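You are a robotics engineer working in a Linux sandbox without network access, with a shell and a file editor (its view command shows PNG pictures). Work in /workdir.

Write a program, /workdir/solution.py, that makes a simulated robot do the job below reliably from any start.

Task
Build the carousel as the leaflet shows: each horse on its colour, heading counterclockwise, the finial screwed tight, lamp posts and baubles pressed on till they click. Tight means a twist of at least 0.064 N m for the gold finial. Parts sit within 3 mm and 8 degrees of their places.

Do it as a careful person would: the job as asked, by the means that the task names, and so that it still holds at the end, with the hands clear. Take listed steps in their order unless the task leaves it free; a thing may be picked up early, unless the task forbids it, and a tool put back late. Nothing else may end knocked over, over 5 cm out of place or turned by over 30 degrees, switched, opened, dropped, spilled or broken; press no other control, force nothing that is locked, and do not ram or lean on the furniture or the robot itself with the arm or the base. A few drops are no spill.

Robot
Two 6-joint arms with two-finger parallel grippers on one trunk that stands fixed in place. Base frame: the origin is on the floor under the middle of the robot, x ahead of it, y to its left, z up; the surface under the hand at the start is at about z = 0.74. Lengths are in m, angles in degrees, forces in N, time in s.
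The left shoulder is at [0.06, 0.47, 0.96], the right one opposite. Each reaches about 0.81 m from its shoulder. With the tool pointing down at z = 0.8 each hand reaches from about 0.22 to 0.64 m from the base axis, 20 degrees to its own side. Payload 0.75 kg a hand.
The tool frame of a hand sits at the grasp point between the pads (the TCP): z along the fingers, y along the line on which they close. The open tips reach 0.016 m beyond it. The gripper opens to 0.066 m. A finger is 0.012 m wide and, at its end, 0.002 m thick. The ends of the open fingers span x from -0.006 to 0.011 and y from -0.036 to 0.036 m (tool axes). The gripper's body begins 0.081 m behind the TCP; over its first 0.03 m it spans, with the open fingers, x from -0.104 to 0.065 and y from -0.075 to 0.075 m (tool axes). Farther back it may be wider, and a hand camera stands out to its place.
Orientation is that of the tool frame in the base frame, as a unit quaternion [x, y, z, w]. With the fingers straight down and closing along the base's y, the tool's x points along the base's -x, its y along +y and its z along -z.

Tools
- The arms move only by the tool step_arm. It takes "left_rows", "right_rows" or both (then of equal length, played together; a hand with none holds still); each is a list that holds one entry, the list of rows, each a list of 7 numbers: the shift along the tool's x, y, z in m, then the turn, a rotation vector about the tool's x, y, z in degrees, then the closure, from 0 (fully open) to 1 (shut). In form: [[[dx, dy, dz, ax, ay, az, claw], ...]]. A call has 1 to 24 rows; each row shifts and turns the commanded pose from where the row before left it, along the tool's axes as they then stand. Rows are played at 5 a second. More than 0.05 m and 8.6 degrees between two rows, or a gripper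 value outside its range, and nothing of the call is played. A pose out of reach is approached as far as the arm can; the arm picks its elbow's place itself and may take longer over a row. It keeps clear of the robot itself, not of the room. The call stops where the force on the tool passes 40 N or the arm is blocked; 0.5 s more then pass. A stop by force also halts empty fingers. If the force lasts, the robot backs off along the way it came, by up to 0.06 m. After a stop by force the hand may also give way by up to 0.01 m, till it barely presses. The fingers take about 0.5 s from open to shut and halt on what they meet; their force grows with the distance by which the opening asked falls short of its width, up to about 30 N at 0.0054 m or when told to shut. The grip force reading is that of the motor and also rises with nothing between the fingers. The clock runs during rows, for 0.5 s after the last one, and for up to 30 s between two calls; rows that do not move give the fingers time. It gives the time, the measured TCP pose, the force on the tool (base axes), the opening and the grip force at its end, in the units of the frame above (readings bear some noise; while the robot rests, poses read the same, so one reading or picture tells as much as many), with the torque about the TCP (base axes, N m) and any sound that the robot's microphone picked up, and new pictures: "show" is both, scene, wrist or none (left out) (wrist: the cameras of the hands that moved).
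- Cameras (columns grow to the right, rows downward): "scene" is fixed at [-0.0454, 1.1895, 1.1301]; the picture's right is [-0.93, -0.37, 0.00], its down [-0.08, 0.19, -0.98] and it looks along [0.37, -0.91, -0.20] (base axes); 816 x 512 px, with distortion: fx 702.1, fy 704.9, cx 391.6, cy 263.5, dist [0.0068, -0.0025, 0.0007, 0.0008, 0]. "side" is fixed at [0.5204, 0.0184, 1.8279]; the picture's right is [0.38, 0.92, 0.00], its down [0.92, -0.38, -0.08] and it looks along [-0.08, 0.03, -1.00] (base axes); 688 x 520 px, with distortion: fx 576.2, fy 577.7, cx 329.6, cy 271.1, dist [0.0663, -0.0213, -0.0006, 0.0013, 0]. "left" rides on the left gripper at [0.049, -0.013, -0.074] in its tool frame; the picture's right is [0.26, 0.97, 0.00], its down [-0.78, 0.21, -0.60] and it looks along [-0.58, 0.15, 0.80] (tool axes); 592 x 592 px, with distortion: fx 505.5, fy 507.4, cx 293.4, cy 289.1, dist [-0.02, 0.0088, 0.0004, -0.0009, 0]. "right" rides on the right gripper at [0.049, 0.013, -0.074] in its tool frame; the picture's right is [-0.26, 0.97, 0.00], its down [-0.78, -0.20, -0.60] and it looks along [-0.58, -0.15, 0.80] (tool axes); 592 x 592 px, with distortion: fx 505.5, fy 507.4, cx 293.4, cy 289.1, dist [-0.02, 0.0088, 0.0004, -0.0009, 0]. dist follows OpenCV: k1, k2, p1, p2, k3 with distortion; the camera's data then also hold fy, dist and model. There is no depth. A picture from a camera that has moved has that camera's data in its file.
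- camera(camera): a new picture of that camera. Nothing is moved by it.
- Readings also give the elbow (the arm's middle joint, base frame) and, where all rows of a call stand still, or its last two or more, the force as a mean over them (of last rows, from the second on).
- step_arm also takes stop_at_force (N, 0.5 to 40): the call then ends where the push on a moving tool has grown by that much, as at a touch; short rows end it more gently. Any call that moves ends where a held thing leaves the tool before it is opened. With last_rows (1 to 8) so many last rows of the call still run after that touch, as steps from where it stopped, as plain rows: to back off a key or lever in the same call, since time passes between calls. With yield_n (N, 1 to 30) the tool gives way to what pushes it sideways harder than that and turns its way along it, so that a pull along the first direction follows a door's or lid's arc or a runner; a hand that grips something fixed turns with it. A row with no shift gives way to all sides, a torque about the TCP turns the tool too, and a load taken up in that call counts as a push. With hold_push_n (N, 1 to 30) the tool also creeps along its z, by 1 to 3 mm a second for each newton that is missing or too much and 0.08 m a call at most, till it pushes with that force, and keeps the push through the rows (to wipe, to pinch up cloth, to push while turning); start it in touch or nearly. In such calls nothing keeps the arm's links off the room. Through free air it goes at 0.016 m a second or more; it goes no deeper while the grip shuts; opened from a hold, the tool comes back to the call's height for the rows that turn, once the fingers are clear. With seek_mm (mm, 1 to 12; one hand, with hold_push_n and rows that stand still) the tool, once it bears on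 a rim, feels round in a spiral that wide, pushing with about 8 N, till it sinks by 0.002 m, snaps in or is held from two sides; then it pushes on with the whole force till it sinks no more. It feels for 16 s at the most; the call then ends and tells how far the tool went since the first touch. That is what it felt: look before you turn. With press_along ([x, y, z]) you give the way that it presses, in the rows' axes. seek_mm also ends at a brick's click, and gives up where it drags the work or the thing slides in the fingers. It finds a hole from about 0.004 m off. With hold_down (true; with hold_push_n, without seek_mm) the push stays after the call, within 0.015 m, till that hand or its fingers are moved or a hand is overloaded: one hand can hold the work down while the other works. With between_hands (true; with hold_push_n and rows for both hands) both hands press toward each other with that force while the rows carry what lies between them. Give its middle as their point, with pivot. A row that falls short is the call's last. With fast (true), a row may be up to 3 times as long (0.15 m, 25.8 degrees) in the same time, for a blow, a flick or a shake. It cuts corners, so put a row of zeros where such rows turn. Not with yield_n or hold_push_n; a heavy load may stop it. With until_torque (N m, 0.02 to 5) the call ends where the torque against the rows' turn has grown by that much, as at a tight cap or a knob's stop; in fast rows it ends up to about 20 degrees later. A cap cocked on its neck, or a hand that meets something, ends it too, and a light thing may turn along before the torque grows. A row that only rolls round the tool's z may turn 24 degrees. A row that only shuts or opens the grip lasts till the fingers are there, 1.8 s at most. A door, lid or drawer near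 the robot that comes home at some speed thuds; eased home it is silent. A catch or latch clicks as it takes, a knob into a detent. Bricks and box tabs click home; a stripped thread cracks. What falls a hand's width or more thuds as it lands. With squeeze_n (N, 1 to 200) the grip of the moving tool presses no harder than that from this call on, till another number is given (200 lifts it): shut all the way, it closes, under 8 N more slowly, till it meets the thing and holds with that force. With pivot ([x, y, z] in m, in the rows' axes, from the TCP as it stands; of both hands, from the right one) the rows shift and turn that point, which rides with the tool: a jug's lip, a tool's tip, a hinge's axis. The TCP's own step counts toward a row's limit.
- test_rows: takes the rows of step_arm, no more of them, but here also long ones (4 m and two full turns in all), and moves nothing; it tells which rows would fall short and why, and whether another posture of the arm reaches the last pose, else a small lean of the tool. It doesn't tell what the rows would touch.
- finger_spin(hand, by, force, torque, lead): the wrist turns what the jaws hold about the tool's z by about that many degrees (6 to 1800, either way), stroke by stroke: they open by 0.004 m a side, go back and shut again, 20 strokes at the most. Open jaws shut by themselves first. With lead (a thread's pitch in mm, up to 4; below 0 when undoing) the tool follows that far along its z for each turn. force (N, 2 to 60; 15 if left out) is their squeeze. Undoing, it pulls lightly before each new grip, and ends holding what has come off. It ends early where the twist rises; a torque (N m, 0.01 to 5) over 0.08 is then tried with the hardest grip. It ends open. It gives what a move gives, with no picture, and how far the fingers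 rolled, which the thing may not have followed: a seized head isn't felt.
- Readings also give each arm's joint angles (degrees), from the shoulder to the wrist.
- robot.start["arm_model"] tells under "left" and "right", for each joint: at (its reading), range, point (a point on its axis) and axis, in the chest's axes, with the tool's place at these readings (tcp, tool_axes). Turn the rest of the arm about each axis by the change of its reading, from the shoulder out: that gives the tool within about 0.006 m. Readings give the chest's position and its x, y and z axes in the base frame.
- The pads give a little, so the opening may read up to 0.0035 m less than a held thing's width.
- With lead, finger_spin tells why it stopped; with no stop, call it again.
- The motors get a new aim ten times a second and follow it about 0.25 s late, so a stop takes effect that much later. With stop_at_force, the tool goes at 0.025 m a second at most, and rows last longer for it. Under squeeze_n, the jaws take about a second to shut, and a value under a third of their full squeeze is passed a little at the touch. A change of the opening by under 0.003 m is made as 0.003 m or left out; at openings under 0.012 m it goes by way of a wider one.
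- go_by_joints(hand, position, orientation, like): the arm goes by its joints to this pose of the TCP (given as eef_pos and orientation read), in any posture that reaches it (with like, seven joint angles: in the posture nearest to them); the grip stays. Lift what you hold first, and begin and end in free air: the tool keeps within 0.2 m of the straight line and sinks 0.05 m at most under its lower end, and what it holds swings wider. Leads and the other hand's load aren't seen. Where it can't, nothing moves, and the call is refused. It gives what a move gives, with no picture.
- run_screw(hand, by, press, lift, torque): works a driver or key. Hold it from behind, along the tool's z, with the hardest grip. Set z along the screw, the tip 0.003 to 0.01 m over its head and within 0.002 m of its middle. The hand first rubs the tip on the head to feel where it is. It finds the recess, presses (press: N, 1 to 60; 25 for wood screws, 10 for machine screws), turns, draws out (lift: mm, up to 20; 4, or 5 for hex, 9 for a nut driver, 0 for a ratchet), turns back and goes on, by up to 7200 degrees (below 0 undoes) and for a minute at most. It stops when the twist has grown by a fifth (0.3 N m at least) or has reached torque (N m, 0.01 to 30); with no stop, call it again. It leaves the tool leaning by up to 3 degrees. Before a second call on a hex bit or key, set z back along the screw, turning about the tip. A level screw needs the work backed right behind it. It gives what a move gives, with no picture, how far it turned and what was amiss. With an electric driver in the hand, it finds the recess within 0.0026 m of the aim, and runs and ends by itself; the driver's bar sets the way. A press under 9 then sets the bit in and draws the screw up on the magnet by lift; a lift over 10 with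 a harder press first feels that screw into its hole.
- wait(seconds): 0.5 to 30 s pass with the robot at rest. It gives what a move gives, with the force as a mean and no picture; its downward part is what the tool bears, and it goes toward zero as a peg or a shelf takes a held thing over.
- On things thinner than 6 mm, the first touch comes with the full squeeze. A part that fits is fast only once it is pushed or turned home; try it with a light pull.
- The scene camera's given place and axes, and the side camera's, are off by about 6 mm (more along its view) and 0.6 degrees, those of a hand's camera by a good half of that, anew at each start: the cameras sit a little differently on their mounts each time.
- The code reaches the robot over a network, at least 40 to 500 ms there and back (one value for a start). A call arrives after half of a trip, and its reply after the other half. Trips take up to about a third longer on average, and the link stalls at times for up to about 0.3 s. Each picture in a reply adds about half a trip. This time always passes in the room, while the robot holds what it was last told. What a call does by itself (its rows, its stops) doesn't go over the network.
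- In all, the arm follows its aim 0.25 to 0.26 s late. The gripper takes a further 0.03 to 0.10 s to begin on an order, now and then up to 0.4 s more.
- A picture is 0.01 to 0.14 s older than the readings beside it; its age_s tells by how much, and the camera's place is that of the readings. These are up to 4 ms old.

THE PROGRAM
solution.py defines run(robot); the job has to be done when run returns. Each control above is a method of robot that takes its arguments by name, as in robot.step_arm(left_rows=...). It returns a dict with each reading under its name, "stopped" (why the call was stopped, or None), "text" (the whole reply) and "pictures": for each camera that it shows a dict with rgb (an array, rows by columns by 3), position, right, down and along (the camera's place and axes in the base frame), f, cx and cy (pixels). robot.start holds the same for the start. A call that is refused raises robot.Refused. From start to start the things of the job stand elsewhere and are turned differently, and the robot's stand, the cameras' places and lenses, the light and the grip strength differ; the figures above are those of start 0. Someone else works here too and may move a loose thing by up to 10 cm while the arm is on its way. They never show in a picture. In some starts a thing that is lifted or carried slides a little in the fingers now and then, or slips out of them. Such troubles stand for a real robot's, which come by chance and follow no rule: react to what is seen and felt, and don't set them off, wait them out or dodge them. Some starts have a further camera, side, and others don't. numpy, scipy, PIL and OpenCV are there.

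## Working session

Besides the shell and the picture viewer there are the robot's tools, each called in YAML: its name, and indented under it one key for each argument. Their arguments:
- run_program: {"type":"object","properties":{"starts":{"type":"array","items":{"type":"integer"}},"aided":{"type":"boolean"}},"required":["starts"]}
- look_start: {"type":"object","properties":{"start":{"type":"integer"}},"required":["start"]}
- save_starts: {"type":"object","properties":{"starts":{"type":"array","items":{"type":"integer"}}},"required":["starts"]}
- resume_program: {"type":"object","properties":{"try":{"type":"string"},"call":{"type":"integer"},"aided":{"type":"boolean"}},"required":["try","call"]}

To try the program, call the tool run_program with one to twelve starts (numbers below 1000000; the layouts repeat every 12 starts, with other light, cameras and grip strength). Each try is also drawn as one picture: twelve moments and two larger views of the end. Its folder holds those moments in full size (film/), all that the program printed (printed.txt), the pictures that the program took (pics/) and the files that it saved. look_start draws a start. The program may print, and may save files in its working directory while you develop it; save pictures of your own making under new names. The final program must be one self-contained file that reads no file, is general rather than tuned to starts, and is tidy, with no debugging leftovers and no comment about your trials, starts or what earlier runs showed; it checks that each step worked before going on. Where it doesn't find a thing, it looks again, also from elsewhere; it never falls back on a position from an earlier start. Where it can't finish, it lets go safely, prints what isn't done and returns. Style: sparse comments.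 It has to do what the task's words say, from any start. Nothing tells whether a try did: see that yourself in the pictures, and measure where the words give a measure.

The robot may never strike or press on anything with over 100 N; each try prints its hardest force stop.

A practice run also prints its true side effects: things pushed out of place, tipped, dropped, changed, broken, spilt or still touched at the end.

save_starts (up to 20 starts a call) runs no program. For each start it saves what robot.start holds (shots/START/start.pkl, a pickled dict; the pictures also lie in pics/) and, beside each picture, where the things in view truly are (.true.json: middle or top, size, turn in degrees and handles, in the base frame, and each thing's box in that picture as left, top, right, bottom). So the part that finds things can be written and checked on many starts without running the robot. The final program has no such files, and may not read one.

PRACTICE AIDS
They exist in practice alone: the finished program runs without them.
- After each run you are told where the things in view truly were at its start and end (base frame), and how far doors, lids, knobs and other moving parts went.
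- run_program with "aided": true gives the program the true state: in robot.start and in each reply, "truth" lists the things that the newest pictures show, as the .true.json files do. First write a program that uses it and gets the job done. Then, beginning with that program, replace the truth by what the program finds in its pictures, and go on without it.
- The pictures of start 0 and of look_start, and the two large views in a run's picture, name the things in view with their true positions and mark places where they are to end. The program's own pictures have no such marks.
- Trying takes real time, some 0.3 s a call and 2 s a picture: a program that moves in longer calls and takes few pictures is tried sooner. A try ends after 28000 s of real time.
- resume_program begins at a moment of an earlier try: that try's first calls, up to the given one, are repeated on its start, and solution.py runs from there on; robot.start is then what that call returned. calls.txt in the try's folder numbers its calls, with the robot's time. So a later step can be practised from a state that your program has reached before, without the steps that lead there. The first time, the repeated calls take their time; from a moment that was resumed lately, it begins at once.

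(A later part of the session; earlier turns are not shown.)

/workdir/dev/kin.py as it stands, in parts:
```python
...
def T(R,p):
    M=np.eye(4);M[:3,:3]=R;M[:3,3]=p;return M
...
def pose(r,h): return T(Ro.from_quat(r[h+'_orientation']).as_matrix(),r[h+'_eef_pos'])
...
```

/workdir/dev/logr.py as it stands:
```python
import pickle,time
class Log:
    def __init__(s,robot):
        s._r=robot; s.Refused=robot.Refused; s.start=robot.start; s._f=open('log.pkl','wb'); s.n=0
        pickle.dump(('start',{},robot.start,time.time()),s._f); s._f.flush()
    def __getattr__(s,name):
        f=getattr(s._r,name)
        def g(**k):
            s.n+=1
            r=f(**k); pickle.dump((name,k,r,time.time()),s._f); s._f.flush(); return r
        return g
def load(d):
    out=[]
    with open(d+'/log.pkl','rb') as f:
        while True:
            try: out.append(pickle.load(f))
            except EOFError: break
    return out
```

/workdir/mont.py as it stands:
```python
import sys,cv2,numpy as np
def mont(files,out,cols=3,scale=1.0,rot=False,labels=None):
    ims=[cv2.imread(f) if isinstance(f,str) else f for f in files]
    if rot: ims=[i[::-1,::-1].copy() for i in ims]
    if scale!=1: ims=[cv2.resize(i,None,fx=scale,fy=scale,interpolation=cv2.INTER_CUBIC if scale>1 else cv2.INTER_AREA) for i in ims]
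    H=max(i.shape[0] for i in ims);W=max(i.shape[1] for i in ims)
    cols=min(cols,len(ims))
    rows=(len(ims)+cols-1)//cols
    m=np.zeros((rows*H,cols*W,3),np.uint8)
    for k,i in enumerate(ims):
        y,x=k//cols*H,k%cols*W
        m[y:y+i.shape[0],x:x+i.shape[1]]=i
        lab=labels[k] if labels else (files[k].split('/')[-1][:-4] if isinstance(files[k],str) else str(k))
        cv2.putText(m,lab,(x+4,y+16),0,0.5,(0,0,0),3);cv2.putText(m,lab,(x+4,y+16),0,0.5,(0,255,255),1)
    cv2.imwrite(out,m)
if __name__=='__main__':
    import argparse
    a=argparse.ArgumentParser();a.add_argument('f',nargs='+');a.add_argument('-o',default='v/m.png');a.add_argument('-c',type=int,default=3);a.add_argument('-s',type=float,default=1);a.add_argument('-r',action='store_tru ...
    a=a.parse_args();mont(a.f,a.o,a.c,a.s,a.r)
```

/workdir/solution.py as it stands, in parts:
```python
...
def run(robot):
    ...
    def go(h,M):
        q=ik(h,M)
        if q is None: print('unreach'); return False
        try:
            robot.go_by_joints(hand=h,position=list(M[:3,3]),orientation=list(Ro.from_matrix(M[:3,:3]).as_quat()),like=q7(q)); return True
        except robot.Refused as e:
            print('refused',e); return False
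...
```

View /workdir/v/m.png

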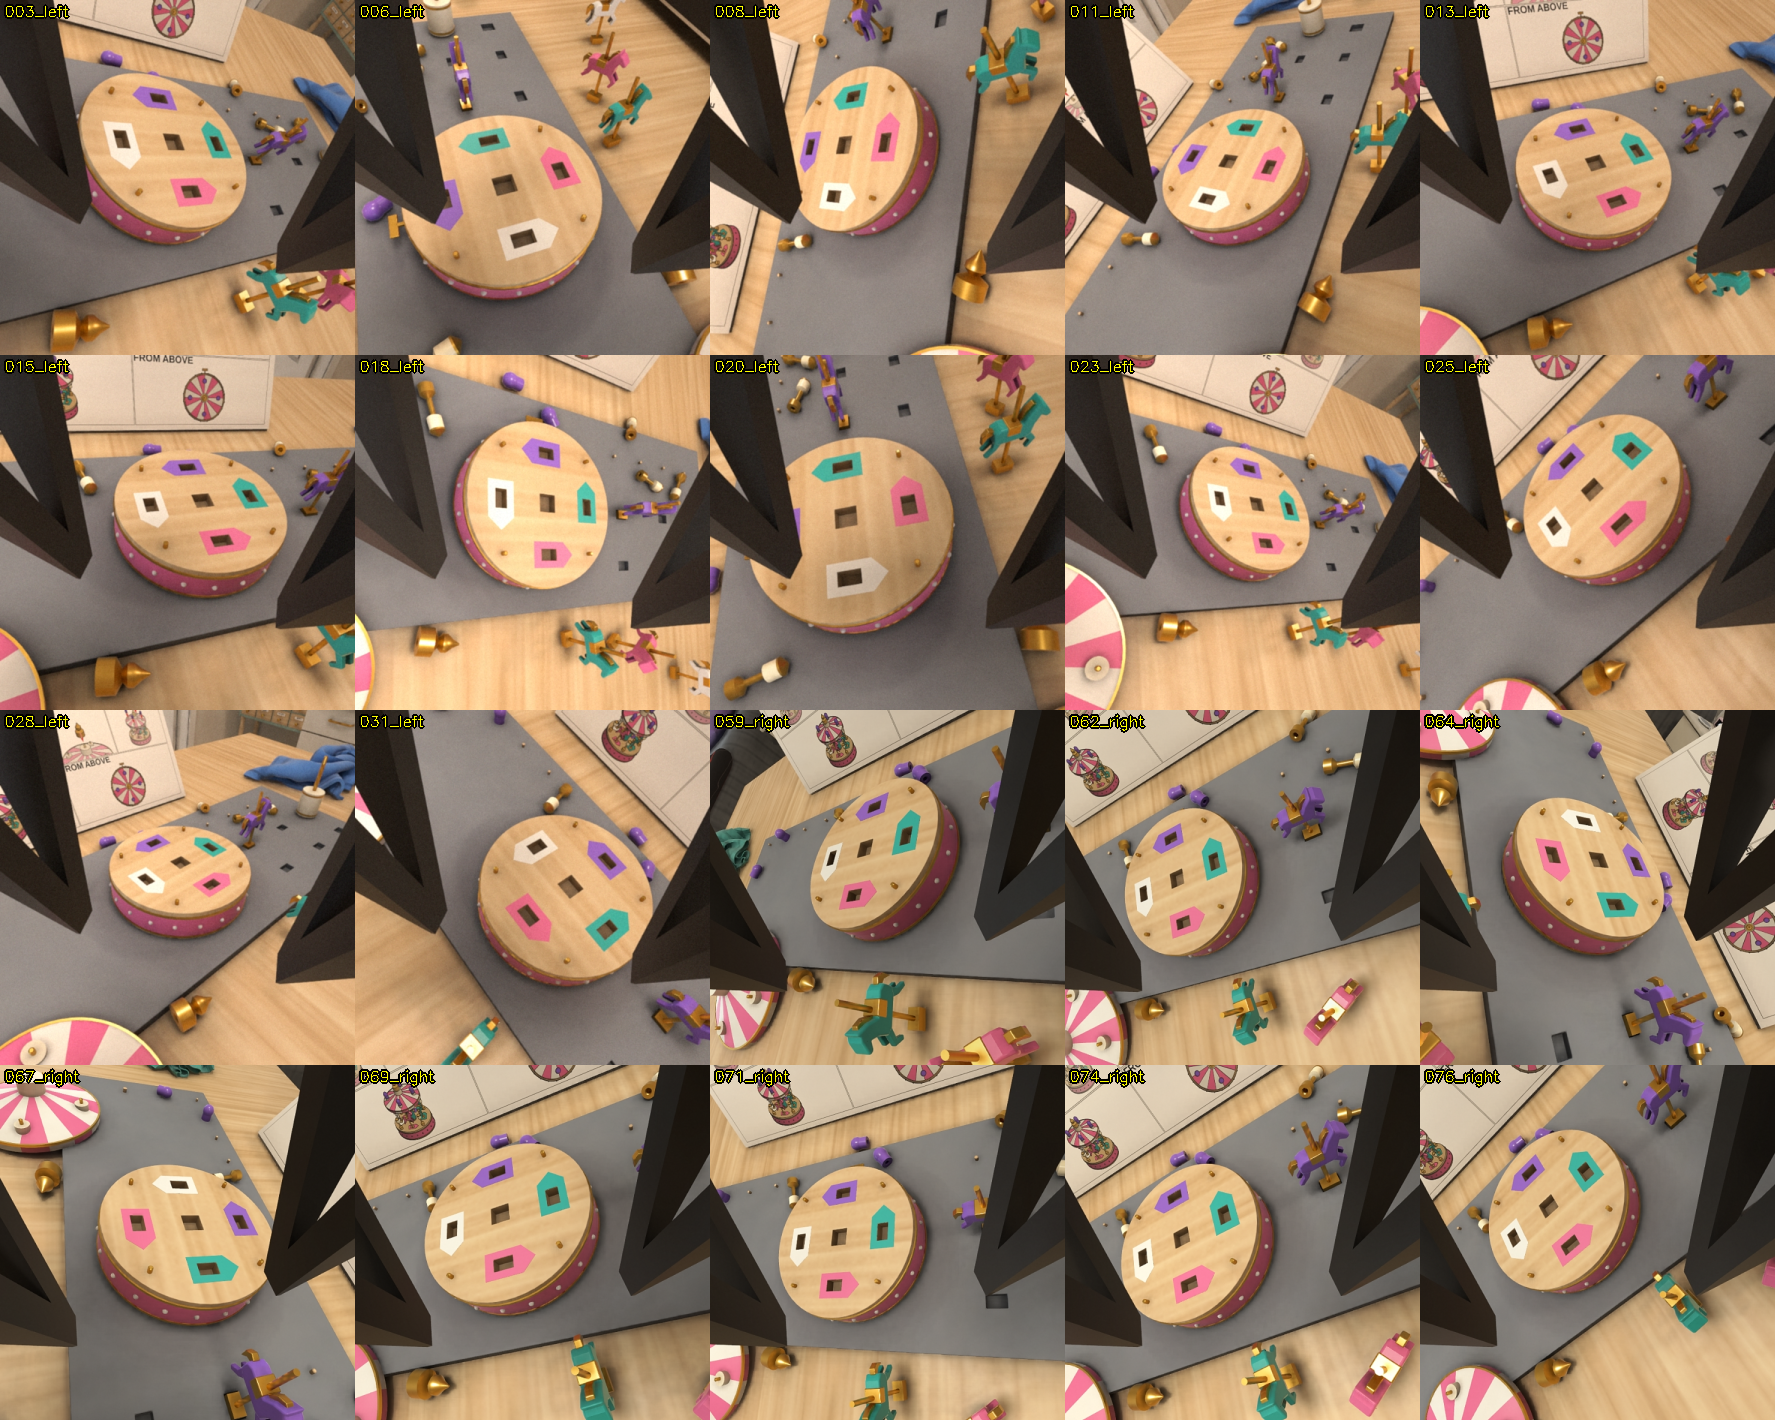

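```bash
cd /workdir
python3 - <<'EOF'
import cv2,numpy as np
from mont import mont
def crop(f,x,y,s=70,z=6):
    im=cv2.imread(f)[::-1,::-1]
    im=cv2.copyMakeBorder(im,s,s,s,s,cv2.BORDER_CONSTANT)
    return cv2.resize(im[y:y+2*s,x:x+2*s],(440,440),interpolation=cv2.INTER_CUBIC)
d='runs/004_start0/pics/'
L=[crop(d+'003_left.png',130,545,60),crop(d+'018_left.png',130,85,55),crop(d+'020_left.png',85,540,65),crop(d+'018_left.png',130,478,50),
crop(d+'059_right.png',280,510,95),crop(d+'064_right.png',435,505,95),crop(d+'008_left.png',500,115,90),crop(d+'074_right.png',415,145,80),
crop(d+'071_right.png',265,140,45),crop(d+'006_left.png',50,355,60),crop(d+'028_left.png',500,135,55),crop(d+'067_right.png',80,80,100)]
mont(L,'v/m.png',4)
EOF
```

```text
(no output)
```

View /workdir/v/m.png

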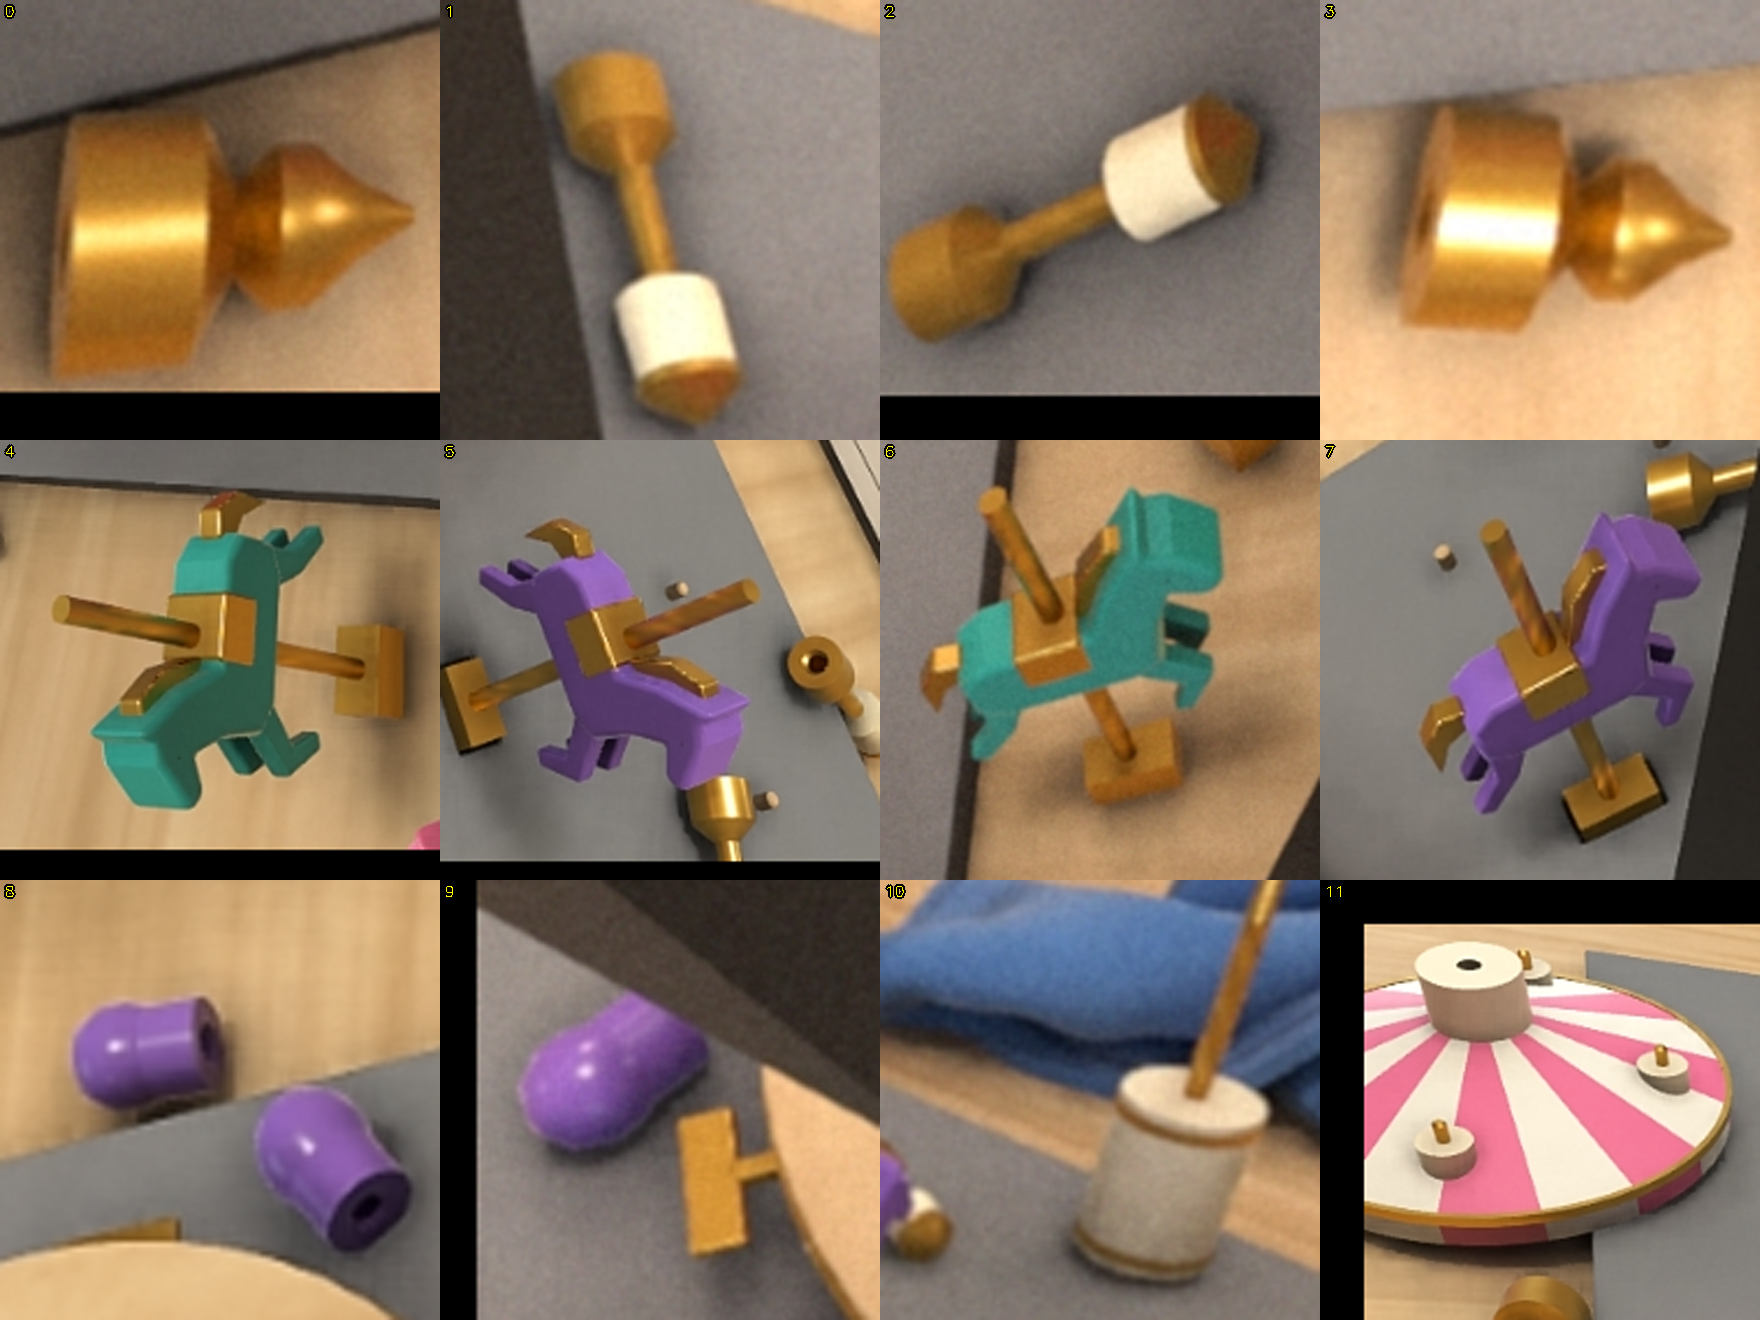

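```bash
cd /workdir/dev; cat > vis0.py <<'EOF'
import cv2,numpy as np
from kin import *
class View:
    def __init__(s,p):
        s.K=np.array([[p['f'],0,p['cx']],[0,p.get('fy',p['f']),p['cy']],[0,0,1.]])
        s.rgb=cv2.undistort(p['rgb'],s.K,np.array(p['dist']))
        U,_,Vt=np.linalg.svd(np.c_[p['right'],p['down'],p['along']])
        s.T0=T(U@Vt,p['position']); s.T=s.T0.copy()
    def proj(s,X,M=None):
        M=s.T if M is None else M
        c=(np.asarray(X)-M[:3,3])@M[:3,:3]; return c[...,:2]/c[...,2:]*[s.K[0,0],s.K[1,1]]+s.K[:2,2]
    def ray(s,uv):
        uv=np.asarray(uv,float); d=np.concatenate([(uv-s.K[:2,2])/[s.K[0,0],s.K[1,1]],np.ones(uv.shape[:-1]+(1,))],-1); return d@s.T[:3,:3].T
    def hit(s,uv,z):
        d=s.ray(uv); return s.T[:3,3]+d*((z-s.T[2,3])/d[...,2:])
    def ortho(s,O,ex,ey,W,H,res):
        u,v=np.meshgrid((np.arange(W)-W/2)*res,(np.arange(H)-H/2)*res)
        m=s.proj(np.asarray(O)+u[...,None]*ex+v[...,None]*ey).astype(np.float32)
        return cv2.remap(s.rgb,m[...,0],m[...,1],cv2.INTER_CUBIC)
def grid(im,res,step=0.01,col=(0,0,255),a=0.35):
    H,W=im.shape[:2]; o=im.copy()
    for k in range(-60,61):
        x=int(round(W/2+k*step/res)); y=int(round(H/2+k*step/res))
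        cv2.line(o,(x,0),(x,H),col,1); cv2.line(o,(0,y),(W,y),col,1)
    o=cv2.addWeighted(o,a,im,1-a,0)
    for k in range(-60,61):
        x=int(round(W/2+k*step/res)); y=int(round(H/2+k*step/res))
        cv2.putText(o,'%g'%round(k*step*1000,1),(x-8,12),0,0.4,(0,0,0),1); cv2.putText(o,'%g'%round(-k*step*1000,1),(0,y+4),0,0.4,(0,0,0),1)
    return o
EOF
python3 - <<'EOF'
from vis0 import *
import pickle,json
s=pickle.load(open('../shots/3/start.pkl','rb'))
v=View(s['pictures']['side'])
im=v.ortho([.51,-.1,.782],np.array([1,0,0]),np.array([0,-1,0]),800,800,.00025)
im2=v.ortho([.51,-.1,.752],np.array([0,-1,0]),np.array([-1,0,0]),1500,600,.0005)
cv2.imwrite('../v/m.png',grid(im,.00025)[...,::-1])
cv2.imwrite('../v/m2.png',grid(im2,.0005,.02)[...,::-1])
EOF
```

```text
(no output)
```

View /workdir/v/m.png

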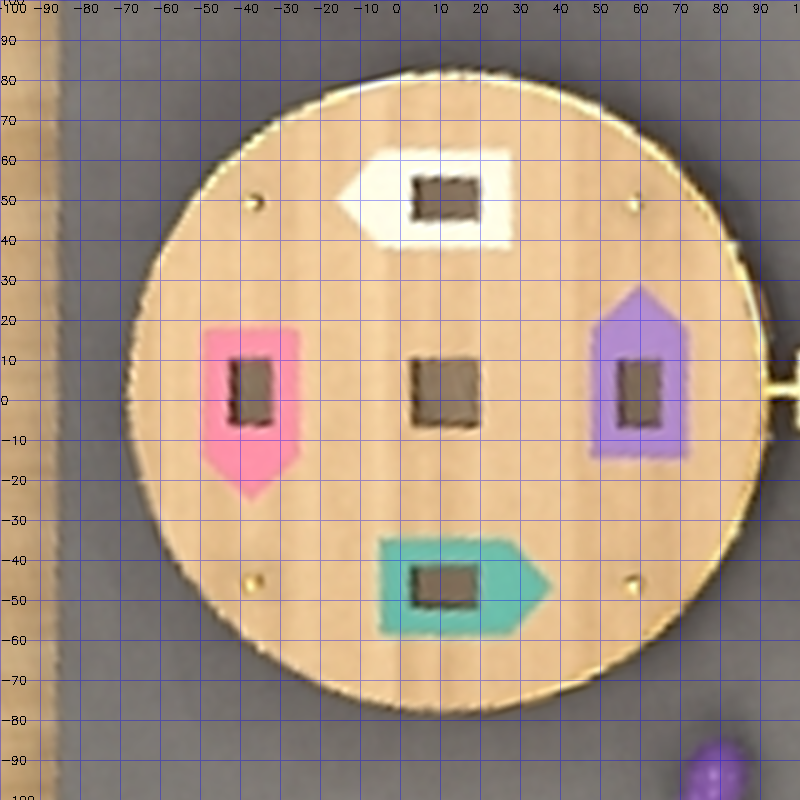

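View /workdir/v/m2.png

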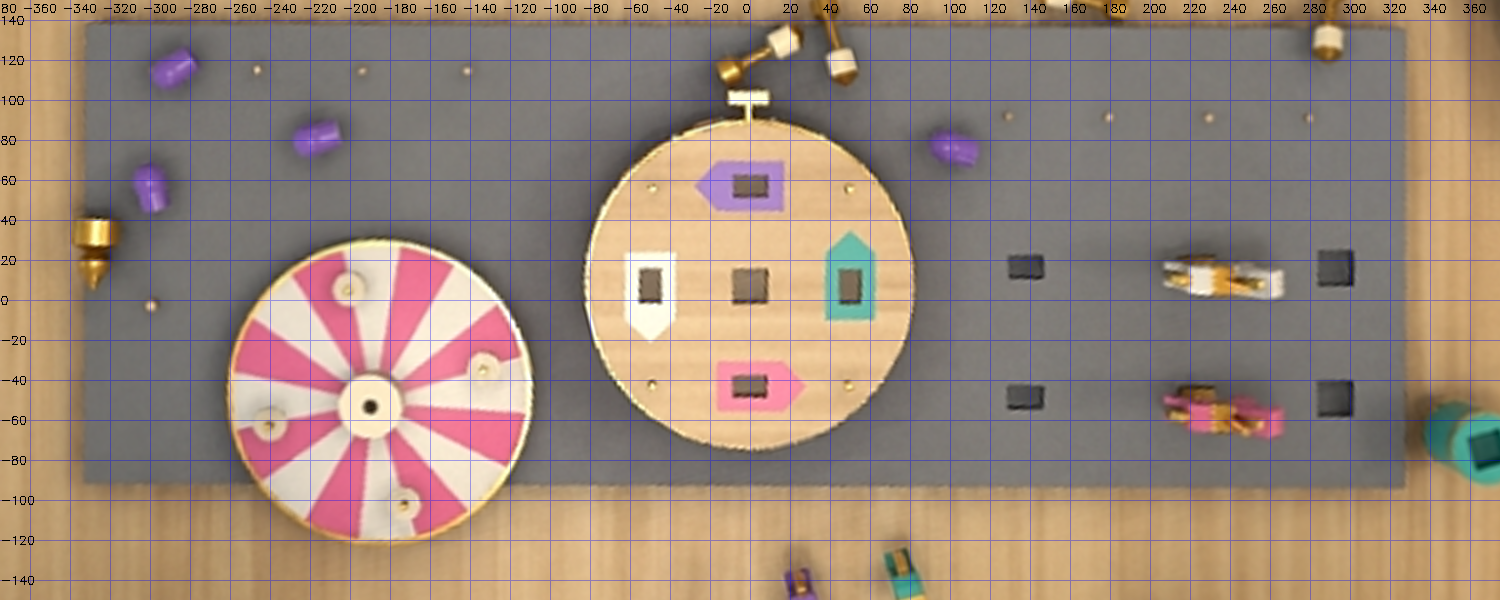

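```bash
cd /workdir/dev; cat > deck0.py <<'EOF'
from vis0 import *
from logr import load
import pickle
from scipy.optimize import least_squares
from scipy.ndimage import map_coordinates as mc
G0=np.array([.048,.012,.016,.016,.027,.0055,.0085,.0085,.080])
def edges(g):
    r,w,b,f,t,sw,sl,c,R=g; E=[]
    for k in range(4):
        M=Rz(k*np.pi/2)
        for poly in ([(r+w,-b),(r+w,f),(r,t),(r-w,f),(r-w,-b)],[(r+sw,-sl),(r+sw,sl),(r-sw,sl),(r-sw,-sl)]):
            P=np.c_[poly,np.zeros(len(poly))]@M.T
            for a,b_ in zip(P,np.roll(P,-1,0)):
                for u in np.linspace(.2,.8,5): E.append(np.r_[a+(b_-a)*u,(b_-a)/np.linalg.norm(b_-a)])
        for u in np.linspace(-.6,.6,5): E.append(np.r_[M@[c,u*c,0],M@[0,1,0]])
    return np.array(E)
def classes(rgb):
    f=cv2.GaussianBlur(rgb,(0,0),1.5).astype(np.float32)+4; r,g,b=f[...,0],f[...,1],f[...,2]
    return [(b>1.2*g)&(r>1.15*g)&(b>.9*r), None,(r>1.45*g)&(b>1.0*g)&(r>1.25*b),(g>1.25*r)]
def measure(v,P,Tn,R):
    uv=v.proj(P); t=v.proj(P+Tn*1e-4)-uv; t/=np.linalg.norm(t,axis=1,keepdims=True); n=np.c_[t[:,1],-t[:,0]]
    s=np.arange(-R-1,R+1.1,.5); xy=(uv[:,None]+n[:,None]*s[None,:,None]).astype(np.float32)
    if not hasattr(v,'f'): v.f=cv2.GaussianBlur(v.rgb.astype(np.float32),(0,0),.7)
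    pr=sum(cv2.remap(v.f,xy[...,0]+np.float32(k*t[:,0,None]),xy[...,1]+np.float32(k*t[:,1,None]),cv2.INTER_LINEAR,borderValue=(np.nan,)*3) for k in (-1,0,1))/3
    g=np.linalg.norm(pr[:,2:]-pr[:,:-2],axis=2); g=np.nan_to_num(g); s=s[1:-1]
    w=g*np.exp(-.5*(s/R*1.2)**2); pk=np.zeros_like(g,bool); pk[:,1:-1]=(g[:,1:-1]>=g[:,2:])&(g[:,1:-1]>g[:,:-2])
    i=np.clip((w*pk).argmax(1),1,len(s)-2); k=np.arange(len(P)); a,b,c=g[k,i-1],g[k,i],g[k,i+1]
    d=s[i]+.25*(a-c)/(a-2*b+c-1e-9); ok=(b>8)&pk[k,i]&(np.nanmin(pr.max(2),1)>45)
    return uv+n*d[:,None],n,ok
def upd(M,x): return T(rv(x[3:])@M[:3,:3],M[:3,3]+x[:3])
def fitview(v,C):
    cl=classes(v.rgb); pts=[];maps=[]
    for k in (0,2,3):
        q=np.array([(.048+a,b,0) for a in (-.009,.009) for b in (-.012,0,.012)]+[(.048,.016,0),(.048,-.012,0)])@Rz(k*np.pi/2).T+C
        o=np.array([(.048+a,b,0) for a in (-.018,.018) for b in (-.012,0,.012)]+[(.048,.033,0),(.048,-.022,0)])@Rz(k*np.pi/2).T+C
        pts.append((q,o,cv2.GaussianBlur(cl[k].astype(np.float32),(0,0),2)))
    best=(-1,)
    for ro in np.arange(-8,9,2):
        M=T(v.T0[:3,:3]@Rz(ro*D),v.T0[:3,3]); acc=0
        du,dv=np.meshgrid(np.arange(-90,91,3),np.arange(-90,91,3))
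        for q,o,m in pts:
            for X,sg in ((q,1),(o,-1)):
                uv=v.proj(X,M); acc=acc+sg*mc(m,[uv[:,1,None,None]+dv,uv[:,0,None,None]+du],order=0).sum(0)
        i=np.unravel_index(acc.argmax(),acc.shape)
        if acc[i]>best[0]: best=(acc[i],M,du[i],dv[i])
    _,M,du,dv=best; v.T=T(M[:3,:3]@rv([dv/507,-du/505,0]),M[:3,3])
    E=edges(G0)
    for R in (10,8,6,4,3,2,2):
        m,n,ok=measure(v,E[:,:3]+C,E[:,3:],R)
        r=least_squares(lambda x:np.r_[((v.proj(E[ok,:3]+C,upd(v.T,x))-m[ok])*n[ok]).sum(1),x[:3]*100*(R>4)],np.zeros(6),loss='cauchy',f_scale=R/5,x_scale=.01)
        v.T=upd(v.T,r.x)
    return m,n,ok,np.mean(np.abs(r.fun[:-3])<.7)*ok.mean(),np.median(np.abs(r.fun))
if __name__=='__main__':
    out=[]
    for d,y0 in (('0',.1),('4',0),('1',-.1)):
        C=np.array([.525,y0,.782])
        for name,k,r,_ in load('../runs/004_start'+d)[1:]:
            for h,p in r.get('pictures',{}).items():
                v=View(p); m,n,ok,fr,med=fitview(v,C)
                e=Ro.from_matrix(v.T[:3,:3]@v.T0[:3,:3].T).as_rotvec()/D
                if len(out)%6==0: print(d,h,round(fr,2),round(med,2),np.round((v.T-v.T0)[:3,3]*1000,1),np.round(e,2))
                out.append(dict(start=d,h=h,C=C,T=v.T,T0=v.T0,K=v.K,m=m,n=n,ok=ok,fr=fr,r={a:b for a,b in r.items() if a not in('pictures','truth')},rgb=v.rgb))
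    pickle.dump(out,open('cal004.pkl','wb')); print(np.sort([o['fr'] for o in out]).round(2)[:30])
EOF
time python3 deck0.py 2>&1 | grep -v Warn
```

```text
0 left 0.96 0.21 [ 4.2  2.7 -4.9] [-0.55  1.89  1.24]
0 left 0.98 0.21 [ 6.2  4.6 -4.4] [-0.54  1.84  0.55]
0 left 0.99 0.17 [ 4.8  4.4 -6.7] [-0.67  2.05  1.09]
0 left 0.98 0.22 [ 3.9  2.8 -5.3] [-0.77  1.89  1.28]
0 right 1.0 0.15 [ 2.2  5.6 -3. ] [-2.38 -2.37 -1.75]
0 right 0.99 0.14 [ 2.2  7.6 -2.5] [-1.03 -2.86 -0.94]
0 right 0.98 0.15 [ 1.9  4.6 -4.7] [-3.81 -1.03 -1.66]
0 right 1.0 0.15 [ 3.7  3.8 -4.7] [-3.57 -1.37 -1.38]
4 left 1.0 0.16 [ 5.6  6.6 -4.5] [-2.27  3.18  1.49]
4 left 1.0 0.17 [ 7.6  8.2 -3.4] [-2.34  2.9   1.67]
4 left 0.94 0.18 [  5.2   6.7 -11. ] [-2.52  2.82  1.58]
4 right 1.0 0.18 [  1.6   0.7 -13.1] [-0.84 -1.34  5.23]
4 right 0.98 0.21 [ 9.3 -0.1 -6.8] [-4.48 -0.36  3.3 ]
4 right 0.98 0.21 [  5.7  -3.3 -12.7] [-3.15 -0.31  4.22]
4 right 0.98 0.24 [10.3  2.9 -4.6] [-4.93 -1.56  2.6 ]
1 left 1.0 0.17 [ 6.5  5.4 -6.7] [ 1.3   1.18 -0.75]
1 left 1.0 0.16 [ 4.1  5.6 -9.3] [ 0.94  1.04 -1.33]
1 left 0.98 0.13 [ 6.4  2.9 -6.6] [ 1.32  1.24 -0.26]
1 left 0.94 0.18 [ 6.6  3.2 -5.5] [1.65 0.84 0.22]
1 right 1.0 0.24 [-1.2  3.4 -4.8] [ 0.8  -1.99 -1.12]
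1 right 0.97 0.25 [-4.1  7.2 -6.1] [ 1.69 -1.77 -0.22]
1 right 0.86 0.32 [-5.2  6.3 -4.4] [ 1.74 -1.41  0.11]
[0.68 0.74 0.78 0.8  0.82 0.82 0.82 0.86 0.86 0.87 0.88 0.9  0.91 0.91
 0.93 0.94 0.94 0.94 0.94 0.95 0.95 0.96 0.96 0.96 0.96 0.97 0.97 0.97
 0.97 0.97]
real	0m9.977s
user	0m9.347s
sys	0m1.222s
```

```bash
cd /workdir/dev; cat > cal1.py <<'EOF'
from deck0 import *
O=[o for o in pickle.load(open('cal004.pkl','rb')) if o['fr']>.85]
def pj(o,X,M):
    c=(X-M[:3,3])@M[:3,:3]; K=o['K']; return c[:,:2]/c[:,2:]*[K[0,0],K[1,1]]+K[:2,2]
# alternate geometry and poses; scale fixed by r
g=G0.copy()
for it in range(4):
    def res(x):
        E=edges(np.r_[.048,x,.08]); out=[]
        for o in O:
            ok=o['ok']; r=((pj(o,E[:,:3]+o['C'],o['T'])-o['m'])*o['n']).sum(1)[ok]; out.append(r)
        return np.concatenate(out)
    r=least_squares(res,g[1:-1],loss='cauchy',f_scale=.3,x_scale=.001); g[1:-1]=r.x; E=edges(g)
    for o in O:
        ok=o['ok']
        s=least_squares(lambda x:((pj(o,E[ok,:3]+o['C'],upd(o['T'],x))-o['m'][ok])*o['n'][ok]).sum(1),np.zeros(6),loss='cauchy',f_scale=.3,x_scale=.01)
        o['T']=upd(o['T'],s.x); o['cov']=np.linalg.inv(s.jac.T@s.jac)*.2**2
    print((g*1000).round(2),np.median(np.abs(r.fun)))
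print('sigma',np.median([np.sqrt(np.diag(o['cov'])) for o in O],0)*[1e3,1e3,1e3,57,57,57])
for o in O: o.pop('rgb')
pickle.dump(O,open('cal004b.pkl','wb'))
EOF
python3 cal1.py
cat > cal2.py <<'EOF'
from deck0 import *
O=pickle.load(open('cal004b.pkl','rb'))
def mount(h):
    s=SG[h]; return T(Rz(s*14.8*D)@np.array([[0,-.8026,-.5965],[1,0,0],[0,-.5965,.8026]]),[.049,.013*s,-.074])
# mean mount as read
for h in ('left','right'):
    A=np.array([np.linalg.inv(pose(o['r'],h))@o['T0'] for o in O if o['h']==h]); print(h,A.mean(0)[:3].round(5),A.std(0)[:3].max(), np.abs(A.mean(0)-mount(h)).max())
def grav(h,q):
    M,J,e,w=fk(h,q,True); ax=J[3:].T; S=sh(h); pts=[S,S,e,w,w,w]
    bodies=[(1,.79,S+(e-S)*.7),(2,.32,e+(w-e)*.35),(3,.41,e+(w-e)*.85),(4,.115,w+M[:3,2]*.047),(5,.6,M[:3,3]+M[:3,:3]@[-.024,0,-.095])]
    return np.array([sum(ax[j]@np.cross(c-pts[j],[0,0,-9.81*m]) for k,m,c in bodies if k>=j) for j in range(6)])
for o in O:
    h=o['h']; o['q']=ik(h,o['T0']@np.linalg.inv(mount(h)),q6(o['r'][h+'_joint angles'])); o['g']=grav(h,o['q'])
def model(o,x,opt,sc):
    h=o['h']; q=o['q']+x[:6]+x[6:12]*o['g']*opt[0]+x[12:18]*np.tanh(o['g']/.02)*opt[1]+opt[2]*x[24:30]*np.sin(o['q'])+opt[2]*x[30:36]*np.cos(o['q'])
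    return fk(h,q)@mount(h)@T(rv(x[21:24]),x[18:21])
if __name__=='__main__':
  keys=sorted({(o['start'],o['h']) for o in O})
  for opt in ((0,0,0),(1,0,0),(1,1,0),(1,1,1)):
    N=36
    def res(X):
        out=[]
        for o in O:
            x=X[4+keys.index((o['start'],o['h']))*N:][:N]; M=model(o,x,opt,0)
            Tt=o['T'].copy(); Tt[:3,3]=(Tt[:3,3]-o['C'])*(1+X[3])+o['C']+X[:3]
            out.append(np.r_[(M-Tt)[:3,3]*1e3/.4,Ro.from_matrix(M[:3,:3]@Tt[:3,:3].T).as_rotvec()/D/.1])
        pr=np.r_[[.01]*3,.01,np.tile(np.r_[[.04]*6,[.02]*6,[.01]*6,[.003]*3,[.006]*3,[.01]*12],len(keys))]
        return np.r_[np.ravel(out),X/pr]
    from scipy.sparse import lil_matrix
    n=4+N*len(keys); S=lil_matrix((6*len(O)+n,n)); 
    for i,o in enumerate(O):
        k=4+keys.index((o['start'],o['h']))*N; S[6*i:6*i+6,:4]=1; S[6*i:6*i+6,k:k+N]=1
    for i in range(n): S[6*len(O)+i,i]=1
    from scipy.optimize._numdiff import approx_derivative,group_columns
    X=np.zeros(n); gr=group_columns(S)
    for it in range(4):
        J=approx_derivative(res,X,method='2-point',abs_step=1e-6,sparsity=(S,gr)).toarray(); X=X-np.linalg.lstsq(J,res(X),rcond=None)[0]
    e=res(X)[:6*len(O)].reshape(-1,6)*[.4,.4,.4,.1,.1,.1]; print('OPT',opt,'rms',e.std(0).round(3),'C',(X[:4]*1000).round(2))
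    if opt==(1,1,0):
        for i,k in enumerate(keys):
            x=X[4+i*N:][:N]; print(k,'off',(x[:6]/D).round(2),'c',(x[6:12]/D).round(2),'bl',(x[12:18]/D).round(2),'mnt',(x[18:21]*1e3).round(1),(x[21:24]/D).round(2))
        pickle.dump((X,keys),open('calx.pkl','wb'))
EOF
time python3 cal2.py
```

```text
[48.   12.05 16.05 15.99 27.04  5.35  8.34  8.43 80.  ] 0.12348230574075483
[48.   12.05 16.05 15.98 27.03  5.35  8.34  8.43 80.  ] 0.1194722339661266
[48.   12.05 16.05 15.98 27.03  5.35  8.33  8.43 80.  ] 0.11942056127573619
[48.   12.05 16.05 15.98 27.03  5.35  8.33  8.43 80.  ] 0.11950521902581823
sigma [0.15709863 0.18277774 0.19797522 0.04047529 0.04082685 0.02721105]
left [[ 2.5565e-01 -7.7609e-01 -5.7647e-01  4.9110e-02]
 [ 9.6677e-01  2.0527e-01  1.5239e-01 -1.3790e-02]
 [ 6.0000e-05 -5.9628e-01  8.0278e-01 -7.4540e-02]] 0.00112458446639837 0.0007922874369242616
right [[-2.5633e-01 -7.7564e-01 -5.7678e-01  4.8960e-02]
 [ 9.6659e-01 -2.0607e-01 -1.5245e-01  1.2420e-02]
 [-6.2000e-04 -5.9659e-01  8.0255e-01 -7.3630e-02]] 0.0010061891503433213 0.0010541470345928061
OPT (0, 0, 0) rms [0.792 1.016 0.621 0.14  0.158 0.151] C [-2.51 -2.1   6.6   0.95]
OPT (1, 0, 0) rms [0.629 0.881 0.456 0.132 0.112 0.082] C [-2.94 -2.01  7.23 -0.42]
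OPT (1, 1, 0) rms [0.612 0.868 0.463 0.128 0.105 0.098] C [-2.96 -2.01  7.   -0.64]
('0', 'left') off [-0.49  0.44  0.23  1.18  1.14  0.73] c [-0.   -0.02 -0.12 -0.52 -0.14 -0.18] bl [ 0.    0.03  0.01  0.   -0.   -0.03] mnt [0.6 1.8 0. ] [-0.02  0.08  0.03]
('0', 'right') off [ 0.72  0.5   1.17 -3.25  2.17  2.35] c [-0.   -0.01 -0.57  0.49  1.    1.34] bl [0.   0.03 0.07 0.03 0.34 0.15] mnt [0.1 3.9 3.2] [ 0.15 -0.13 -0.03]
('1', 'left') off [-0.27  0.21  0.8   0.5   1.63 -1.16] c [-0.   -0.   -0.41  0.02  0.8   1.28] bl [0.   0.01 0.05 0.07 0.1  0.1 ] mnt [1.7 0.8 3.5] [0.15 0.15 0.12]
('1', 'right') off [ 0.88 -1.64 -1.58 -0.65 -2.97  1.19] c [ 0.    0.05  1.26  1.15 -0.28 -2.57] bl [ 0.   -0.1  -0.1  -0.06 -0.12 -0.43] mnt [ 0.8  3.3 -3.6] [0.01 0.48 0.38]
('4', 'left') off [-1.31 -0.63  0.48  4.36  0.25 -1.1 ] c [ 0.    0.02 -0.    0.58 -0.26 -1.23] bl [ 0.   -0.04  0.03 -0.06  0.07 -0.12] mnt [3.8 0.2 1.9] [0.19 0.17 0.1 ]
('4', 'right') off [ 0.3   0.65 -0.19 -2.08  2.16 -3.34] c [ 0.   -0.02 -0.13 -0.01  0.6   1.85] bl [-0.    0.04 -0.01  0.05  0.02  0.09] mnt [ 0.5 -0.   4.8] [ 0.16 -0.01 -0.11]
OPT (1, 1, 1) rms [0.418 0.485 0.369 0.1   0.079 0.111] C [-3.54 -2.44  7.92  3.86]
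real	0m10.892s
user	0m12.841s
sys	0m0.040s
```

```bash
cd /workdir/dev; cat > cal3.py <<'EOF'
from cal2 import *
import cal2
# direction of the last move
for d in '041':
    L=load('../runs/004_start'+d); prev={h:q6(L[0][2][h+'_joint angles']) for h in SG}; dr={h:np.zeros(6) for h in SG}
    for name,k,r,_ in L[1:]:
        for h in SG:
            q=q6(r[h+'_joint angles']); m=np.abs(q-prev[h])>.5*D; dr[h]=np.where(m,np.sign(q-prev[h]),dr[h]); prev[h]=q
        for o in O:
            if o['start']==d and o['r']['time_s']==r['time_s']: o['dir']=dr[o['h']].copy()
def mount(h):
    if h=='left': R=np.array([[.25565,-.77609,-.57647],[.96677,.20527,.15239],[0,-.59628,.80278]]);p=[.04911,-.01379,-.07454]
    else: R=np.array([[-.25633,-.77564,-.57678],[.96659,-.20607,-.15245],[-.0006,-.59659,.80255]]);p=[.04896,.01242,-.07363]
    U,_,V=np.linalg.svd(R); return T(U@V,p)
for o in O:
    h=o['h']; o['q']=ik(h,o['T0']@np.linalg.inv(mount(h)),q6(o['r'][h+'_joint angles']))
def fk2(h,q,dl):
    s=SG[h]; R1=Rz(s*q[0]); R2=R1@Ry(q[1]); e=sh(h)+R2@np.array([.06,0,.3])*(1+dl[0]/.3)
    R3=R2@Ry(q[2]); w=e+R3[:,2]*(L2+dl[1]); R6=R3@Rz(s*q[3])@Ry(q[4])@Rz(s*q[5]); return T(R6,w+R6[:,2]*L3)
terms=dict(off=(6,.04),mnt=(3,.003),mntr=(3,.006),base=(3,.01),tilt=(2,.01),sag=(6,.02),gsign=(6,.01),dirn=(6,.01),gain=(6,.02),s1=(6,.01),c1=(6,.01),link=(2,.003))
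def run(use,show=False):
    E=[]
    for key in sorted({(o['start'],o['h']) for o in O}):
        oo=[o for o in O if (o['start'],o['h'])==key]; h=key[1]
        sl={};n=0
        for u in use: sl[u]=slice(n,n+terms[u][0]); n+=terms[u][0]
        pr=np.concatenate([[terms[u][1]]*terms[u][0] for u in use])
        def res(x):
            P={u:(x[sl[u]] if u in sl else np.zeros(terms[u][0])) for u in terms}; out=[]
            for o in oo:
                q=o['q']; q=q+P['off']+P['sag']*o['g']+P['gsign']*np.tanh(o['g']/.02)+P['dirn']*o['dir']+P['gain']*(q-oo[0]['q'])+P['s1']*np.sin(q)+P['c1']*np.cos(q)
                M=fk2(h,q,P['link'])@mount(h)@T(rv(P['mntr']),P['mnt']); B=rv([*P['tilt'],0]); M=T(B@M[:3,:3],B@(M[:3,3]-sh(h))+sh(h)-P['base'])
                e=np.r_[(M-o['T'])[:3,3],Ro.from_matrix(M[:3,:3]@o['T'][:3,:3].T).as_rotvec()]
                out.append(e)
            return np.array(out)
        W=[np.linalg.inv(np.linalg.cholesky(o['cov']+np.diag([1.5e-4]*3+[.0005]*3)**2)) for o in oo]
        r=least_squares(lambda x:np.r_[np.concatenate([w@e for w,e in zip(W,res(x))]),x/pr],np.zeros(n),x_scale=pr,max_nfev=5)
        E.append(r.cost*2/len(oo)/6)
        if show: print(key,' '.join('%s %s'%(u,(r.x[sl[u]]*(1e3 if u in('mnt','base','link') else 1/D)).round(2)) for u in use), 'rms',(res(r.x).std(0)*[1e3,1e3,1e3,57,57,57]).round(2))
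    print(use[4:],np.round(E,2))
b=['off','mnt','mntr','base']
if __name__=='__main__':
    run(b,True)
    for u in list(terms)[4:]: run(b+[u])
EOF
time python3 cal3.py
```

```text
left [[ 2.5565e-01 -7.7609e-01 -5.7647e-01  4.9110e-02]
 [ 9.6677e-01  2.0527e-01  1.5239e-01 -1.3790e-02]
 [ 6.0000e-05 -5.9628e-01  8.0278e-01 -7.4540e-02]] 0.00112458446639837 0.0007922874369242616
right [[-2.5633e-01 -7.7564e-01 -5.7678e-01  4.8960e-02]
 [ 9.6659e-01 -2.0607e-01 -1.5245e-01  1.2420e-02]
 [-6.2000e-04 -5.9659e-01  8.0255e-01 -7.3630e-02]] 0.0010061891503433213 0.0010541470345928061
('0', 'left') off [-0.56 -0.08  0.24  1.26  1.16  0.65] mnt [0.58 1.47 0.18] mntr [-0.03  0.13  0.07] base [-4.05 -0.66  7.86] rms [0.36 0.27 0.36 0.08 0.09 0.03]
('0', 'right') off [ 0.9   0.73 -0.61 -3.29  2.41  2.49] mnt [-0.08  4.04  0.18] mntr [ 0.07 -0.05  0.03] base [-5.66 -2.25  5.98] rms [0.38 0.52 0.3  0.08 0.1  0.06]
('1', 'left') off [ 0.07  0.   -0.06  0.39  1.67 -0.82] mnt [1.6  1.16 1.09] mntr [0.05 0.05 0.03] base [-7.15 -2.09  7.92] rms [0.27 0.19 0.19 0.04 0.03 0.03]
('1', 'right') off [ 0.25  0.14 -0.19 -0.63 -1.88  0.77] mnt [ 1.71  3.5  -3.26] mntr [-0.07  0.36  0.26] base [ 6.96 -0.1   8.07] rms [0.25 0.41 0.32 0.11 0.06 0.03]
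('4', 'left') off [-0.87 -0.29 -0.2   4.05  0.72 -0.6 ] mnt [3.12 0.87 1.22] mntr [ 0.1  -0.01 -0.04] base [-4.41 -5.76  9.74] rms [0.54 0.39 0.54 0.07 0.09 0.03]
('4', 'right') off [ 0.31  0.48 -0.24 -1.96  2.02 -3.34] mnt [ 0.33 -0.3   3.4 ] mntr [ 0.09 -0.06 -0.14] base [-4.65 -3.02  6.42] rms [0.33 0.46 0.45 0.08 0.05 0.03]
[] [1.99 3.57 0.95 1.11 2.55 1.97]
['tilt'] [0.47 2.47 0.63 0.68 0.41 0.92]
['sag'] [1.18 2.46 0.85 0.81 2.4  1.77]
['gsign'] [1.56 3.24 0.88 0.97 2.43 1.86]
['dirn'] [1.61 3.12 0.93 0.93 2.44 1.8 ]
['gain'] [1.43 2.47 0.85 0.82 2.44 1.78]
['s1'] [1.42 2.67 0.87 0.84 2.45 1.72]
['c1'] [1.94 2.84 0.75 0.96 2.45 1.82]
['link'] [1.98 3.45 0.94 1.08 2.5  1.9 ]
real	0m14.207s
user	0m14.193s
sys	0m0.196s
```

```bash
cd /workdir/dev; cat > cal4.py <<'EOF'
from cal3 import *
b=b+['tilt']
for u in list(terms)[5:]: run(b+[u])
run(b+['gsign','dirn','sag'],True)
EOF
time python3 cal4.py | tail -n +7
```

```text
['tilt', 'sag'] [0.45 2.14 0.59 0.64 0.39 0.84]
['tilt', 'gsign'] [0.46 2.41 0.62 0.67 0.4  0.9 ]
['tilt', 'dirn'] [0.44 2.29 0.61 0.61 0.39 0.84]
['tilt', 'gain'] [0.45 2.08 0.6  0.56 0.38 0.84]
['tilt', 's1'] [0.45 2.23 0.61 0.63 0.39 0.81]
['tilt', 'c1'] [0.43 1.87 0.5  0.6  0.39 0.8 ]
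['tilt', 'link'] [0.46 2.3  0.63 0.62 0.4  0.85]
('0', 'left') off [-0.43  0.32  0.24  1.36  1.19  0.75] mnt [ 0.84  1.67 -0.28] mntr [-0.02  0.05  0.  ] base [-4.74 -1.5   8.46] tilt [-0.11 -0.48] gsign [-0.    0.02  0.02 -0.   -0.    0.01] dirn [ 0.   -0.01  0.01  0.    0.01 -0.  ] sag [-0.    0.01 -0.03 -0.01  0.07 -0.04] rms [0.16 0.19 0.19 0.03 0.03 0.02]
('0', 'right') off [ 0.98 -0.   -0.1  -3.26  2.06  2.58] mnt [-0.11  3.94  1.32] mntr [ 0.13 -0.03  0.05] base [-5.71 -1.1   4.67] tilt [-0.79  0.47] gsign [-0.   -0.   -0.01 -0.03  0.36 -0.01] dirn [ 0.   -0.    0.01 -0.   -0.02 -0.  ] sag [-0.   -0.01 -0.16 -0.08 -0.2   0.22] rms [0.27 0.39 0.22 0.04 0.05 0.06]
('1', 'left') off [-0.1  -0.29  0.58  0.32  1.57 -0.99] mnt [1.61 1.06 1.26] mntr [0.04 0.13 0.1 ] base [-5.7  -1.06  7.78] tilt [0.02 0.27] gsign [-0.   -0.02  0.04  0.02  0.1   0.01] dirn [ 0.   -0.01  0.    0.01 -0.   -0.01] sag [ 0.    0.01 -0.18 -0.04 -0.08 -0.18] rms [0.16 0.15 0.21 0.04 0.03 0.03]
('1', 'right') off [ 0.22 -0.54  0.58 -0.67 -1.83  0.76] mnt [ 1.79  3.05 -2.86] mntr [-0.12  0.32  0.23] base [ 6.97 -0.49  7.68] tilt [-0.29  0.5 ] gsign [-0.   -0.03  0.04 -0.    0.01  0.04] dirn [ 0.01 -0.   -0.01 -0.01 -0.    0.02] sag [-0.    0.02 -0.24 -0.11  0.09 -0.42] rms [0.18 0.28 0.24 0.06 0.04 0.03]
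('4', 'left') off [-1.24 -0.56 -0.1   3.86  0.69 -0.96] mnt [2.81 0.64 1.71] mntr [0.08 0.17 0.12] base [-1.74 -3.41  9.35] tilt [-0.17  0.51] gsign [-0.   -0.04 -0.01 -0.    0.    0.01] dirn [-0.    0.    0.   -0.    0.01 -0.  ] sag [-0.    0.   -0.   -0.01 -0.07 -0.06] rms [0.17 0.23 0.13 0.04 0.03 0.02]
('4', 'right') off [ 0.51  0.35  0.07 -1.86  1.99 -3.16] mnt [ 0.04 -0.34  3.91] mntr [ 0.13  0.07 -0.04] base [-5.81 -1.72  5.85] tilt [-0.29 -0.1 ] gsign [ 0.    0.02  0.   -0.01  0.03 -0.02] dirn [-0.   -0.01  0.    0.    0.01  0.02] sag [-0.   -0.01 -0.09  0.13 -0.04  0.19] rms [0.2  0.24 0.2  0.03 0.03 0.04]
['tilt', 'gsign', 'dirn', 'sag'] [0.42 1.98 0.55 0.55 0.38 0.75]
real	0m16.289s
user	0m16.297s
sys	0m0.148s
```

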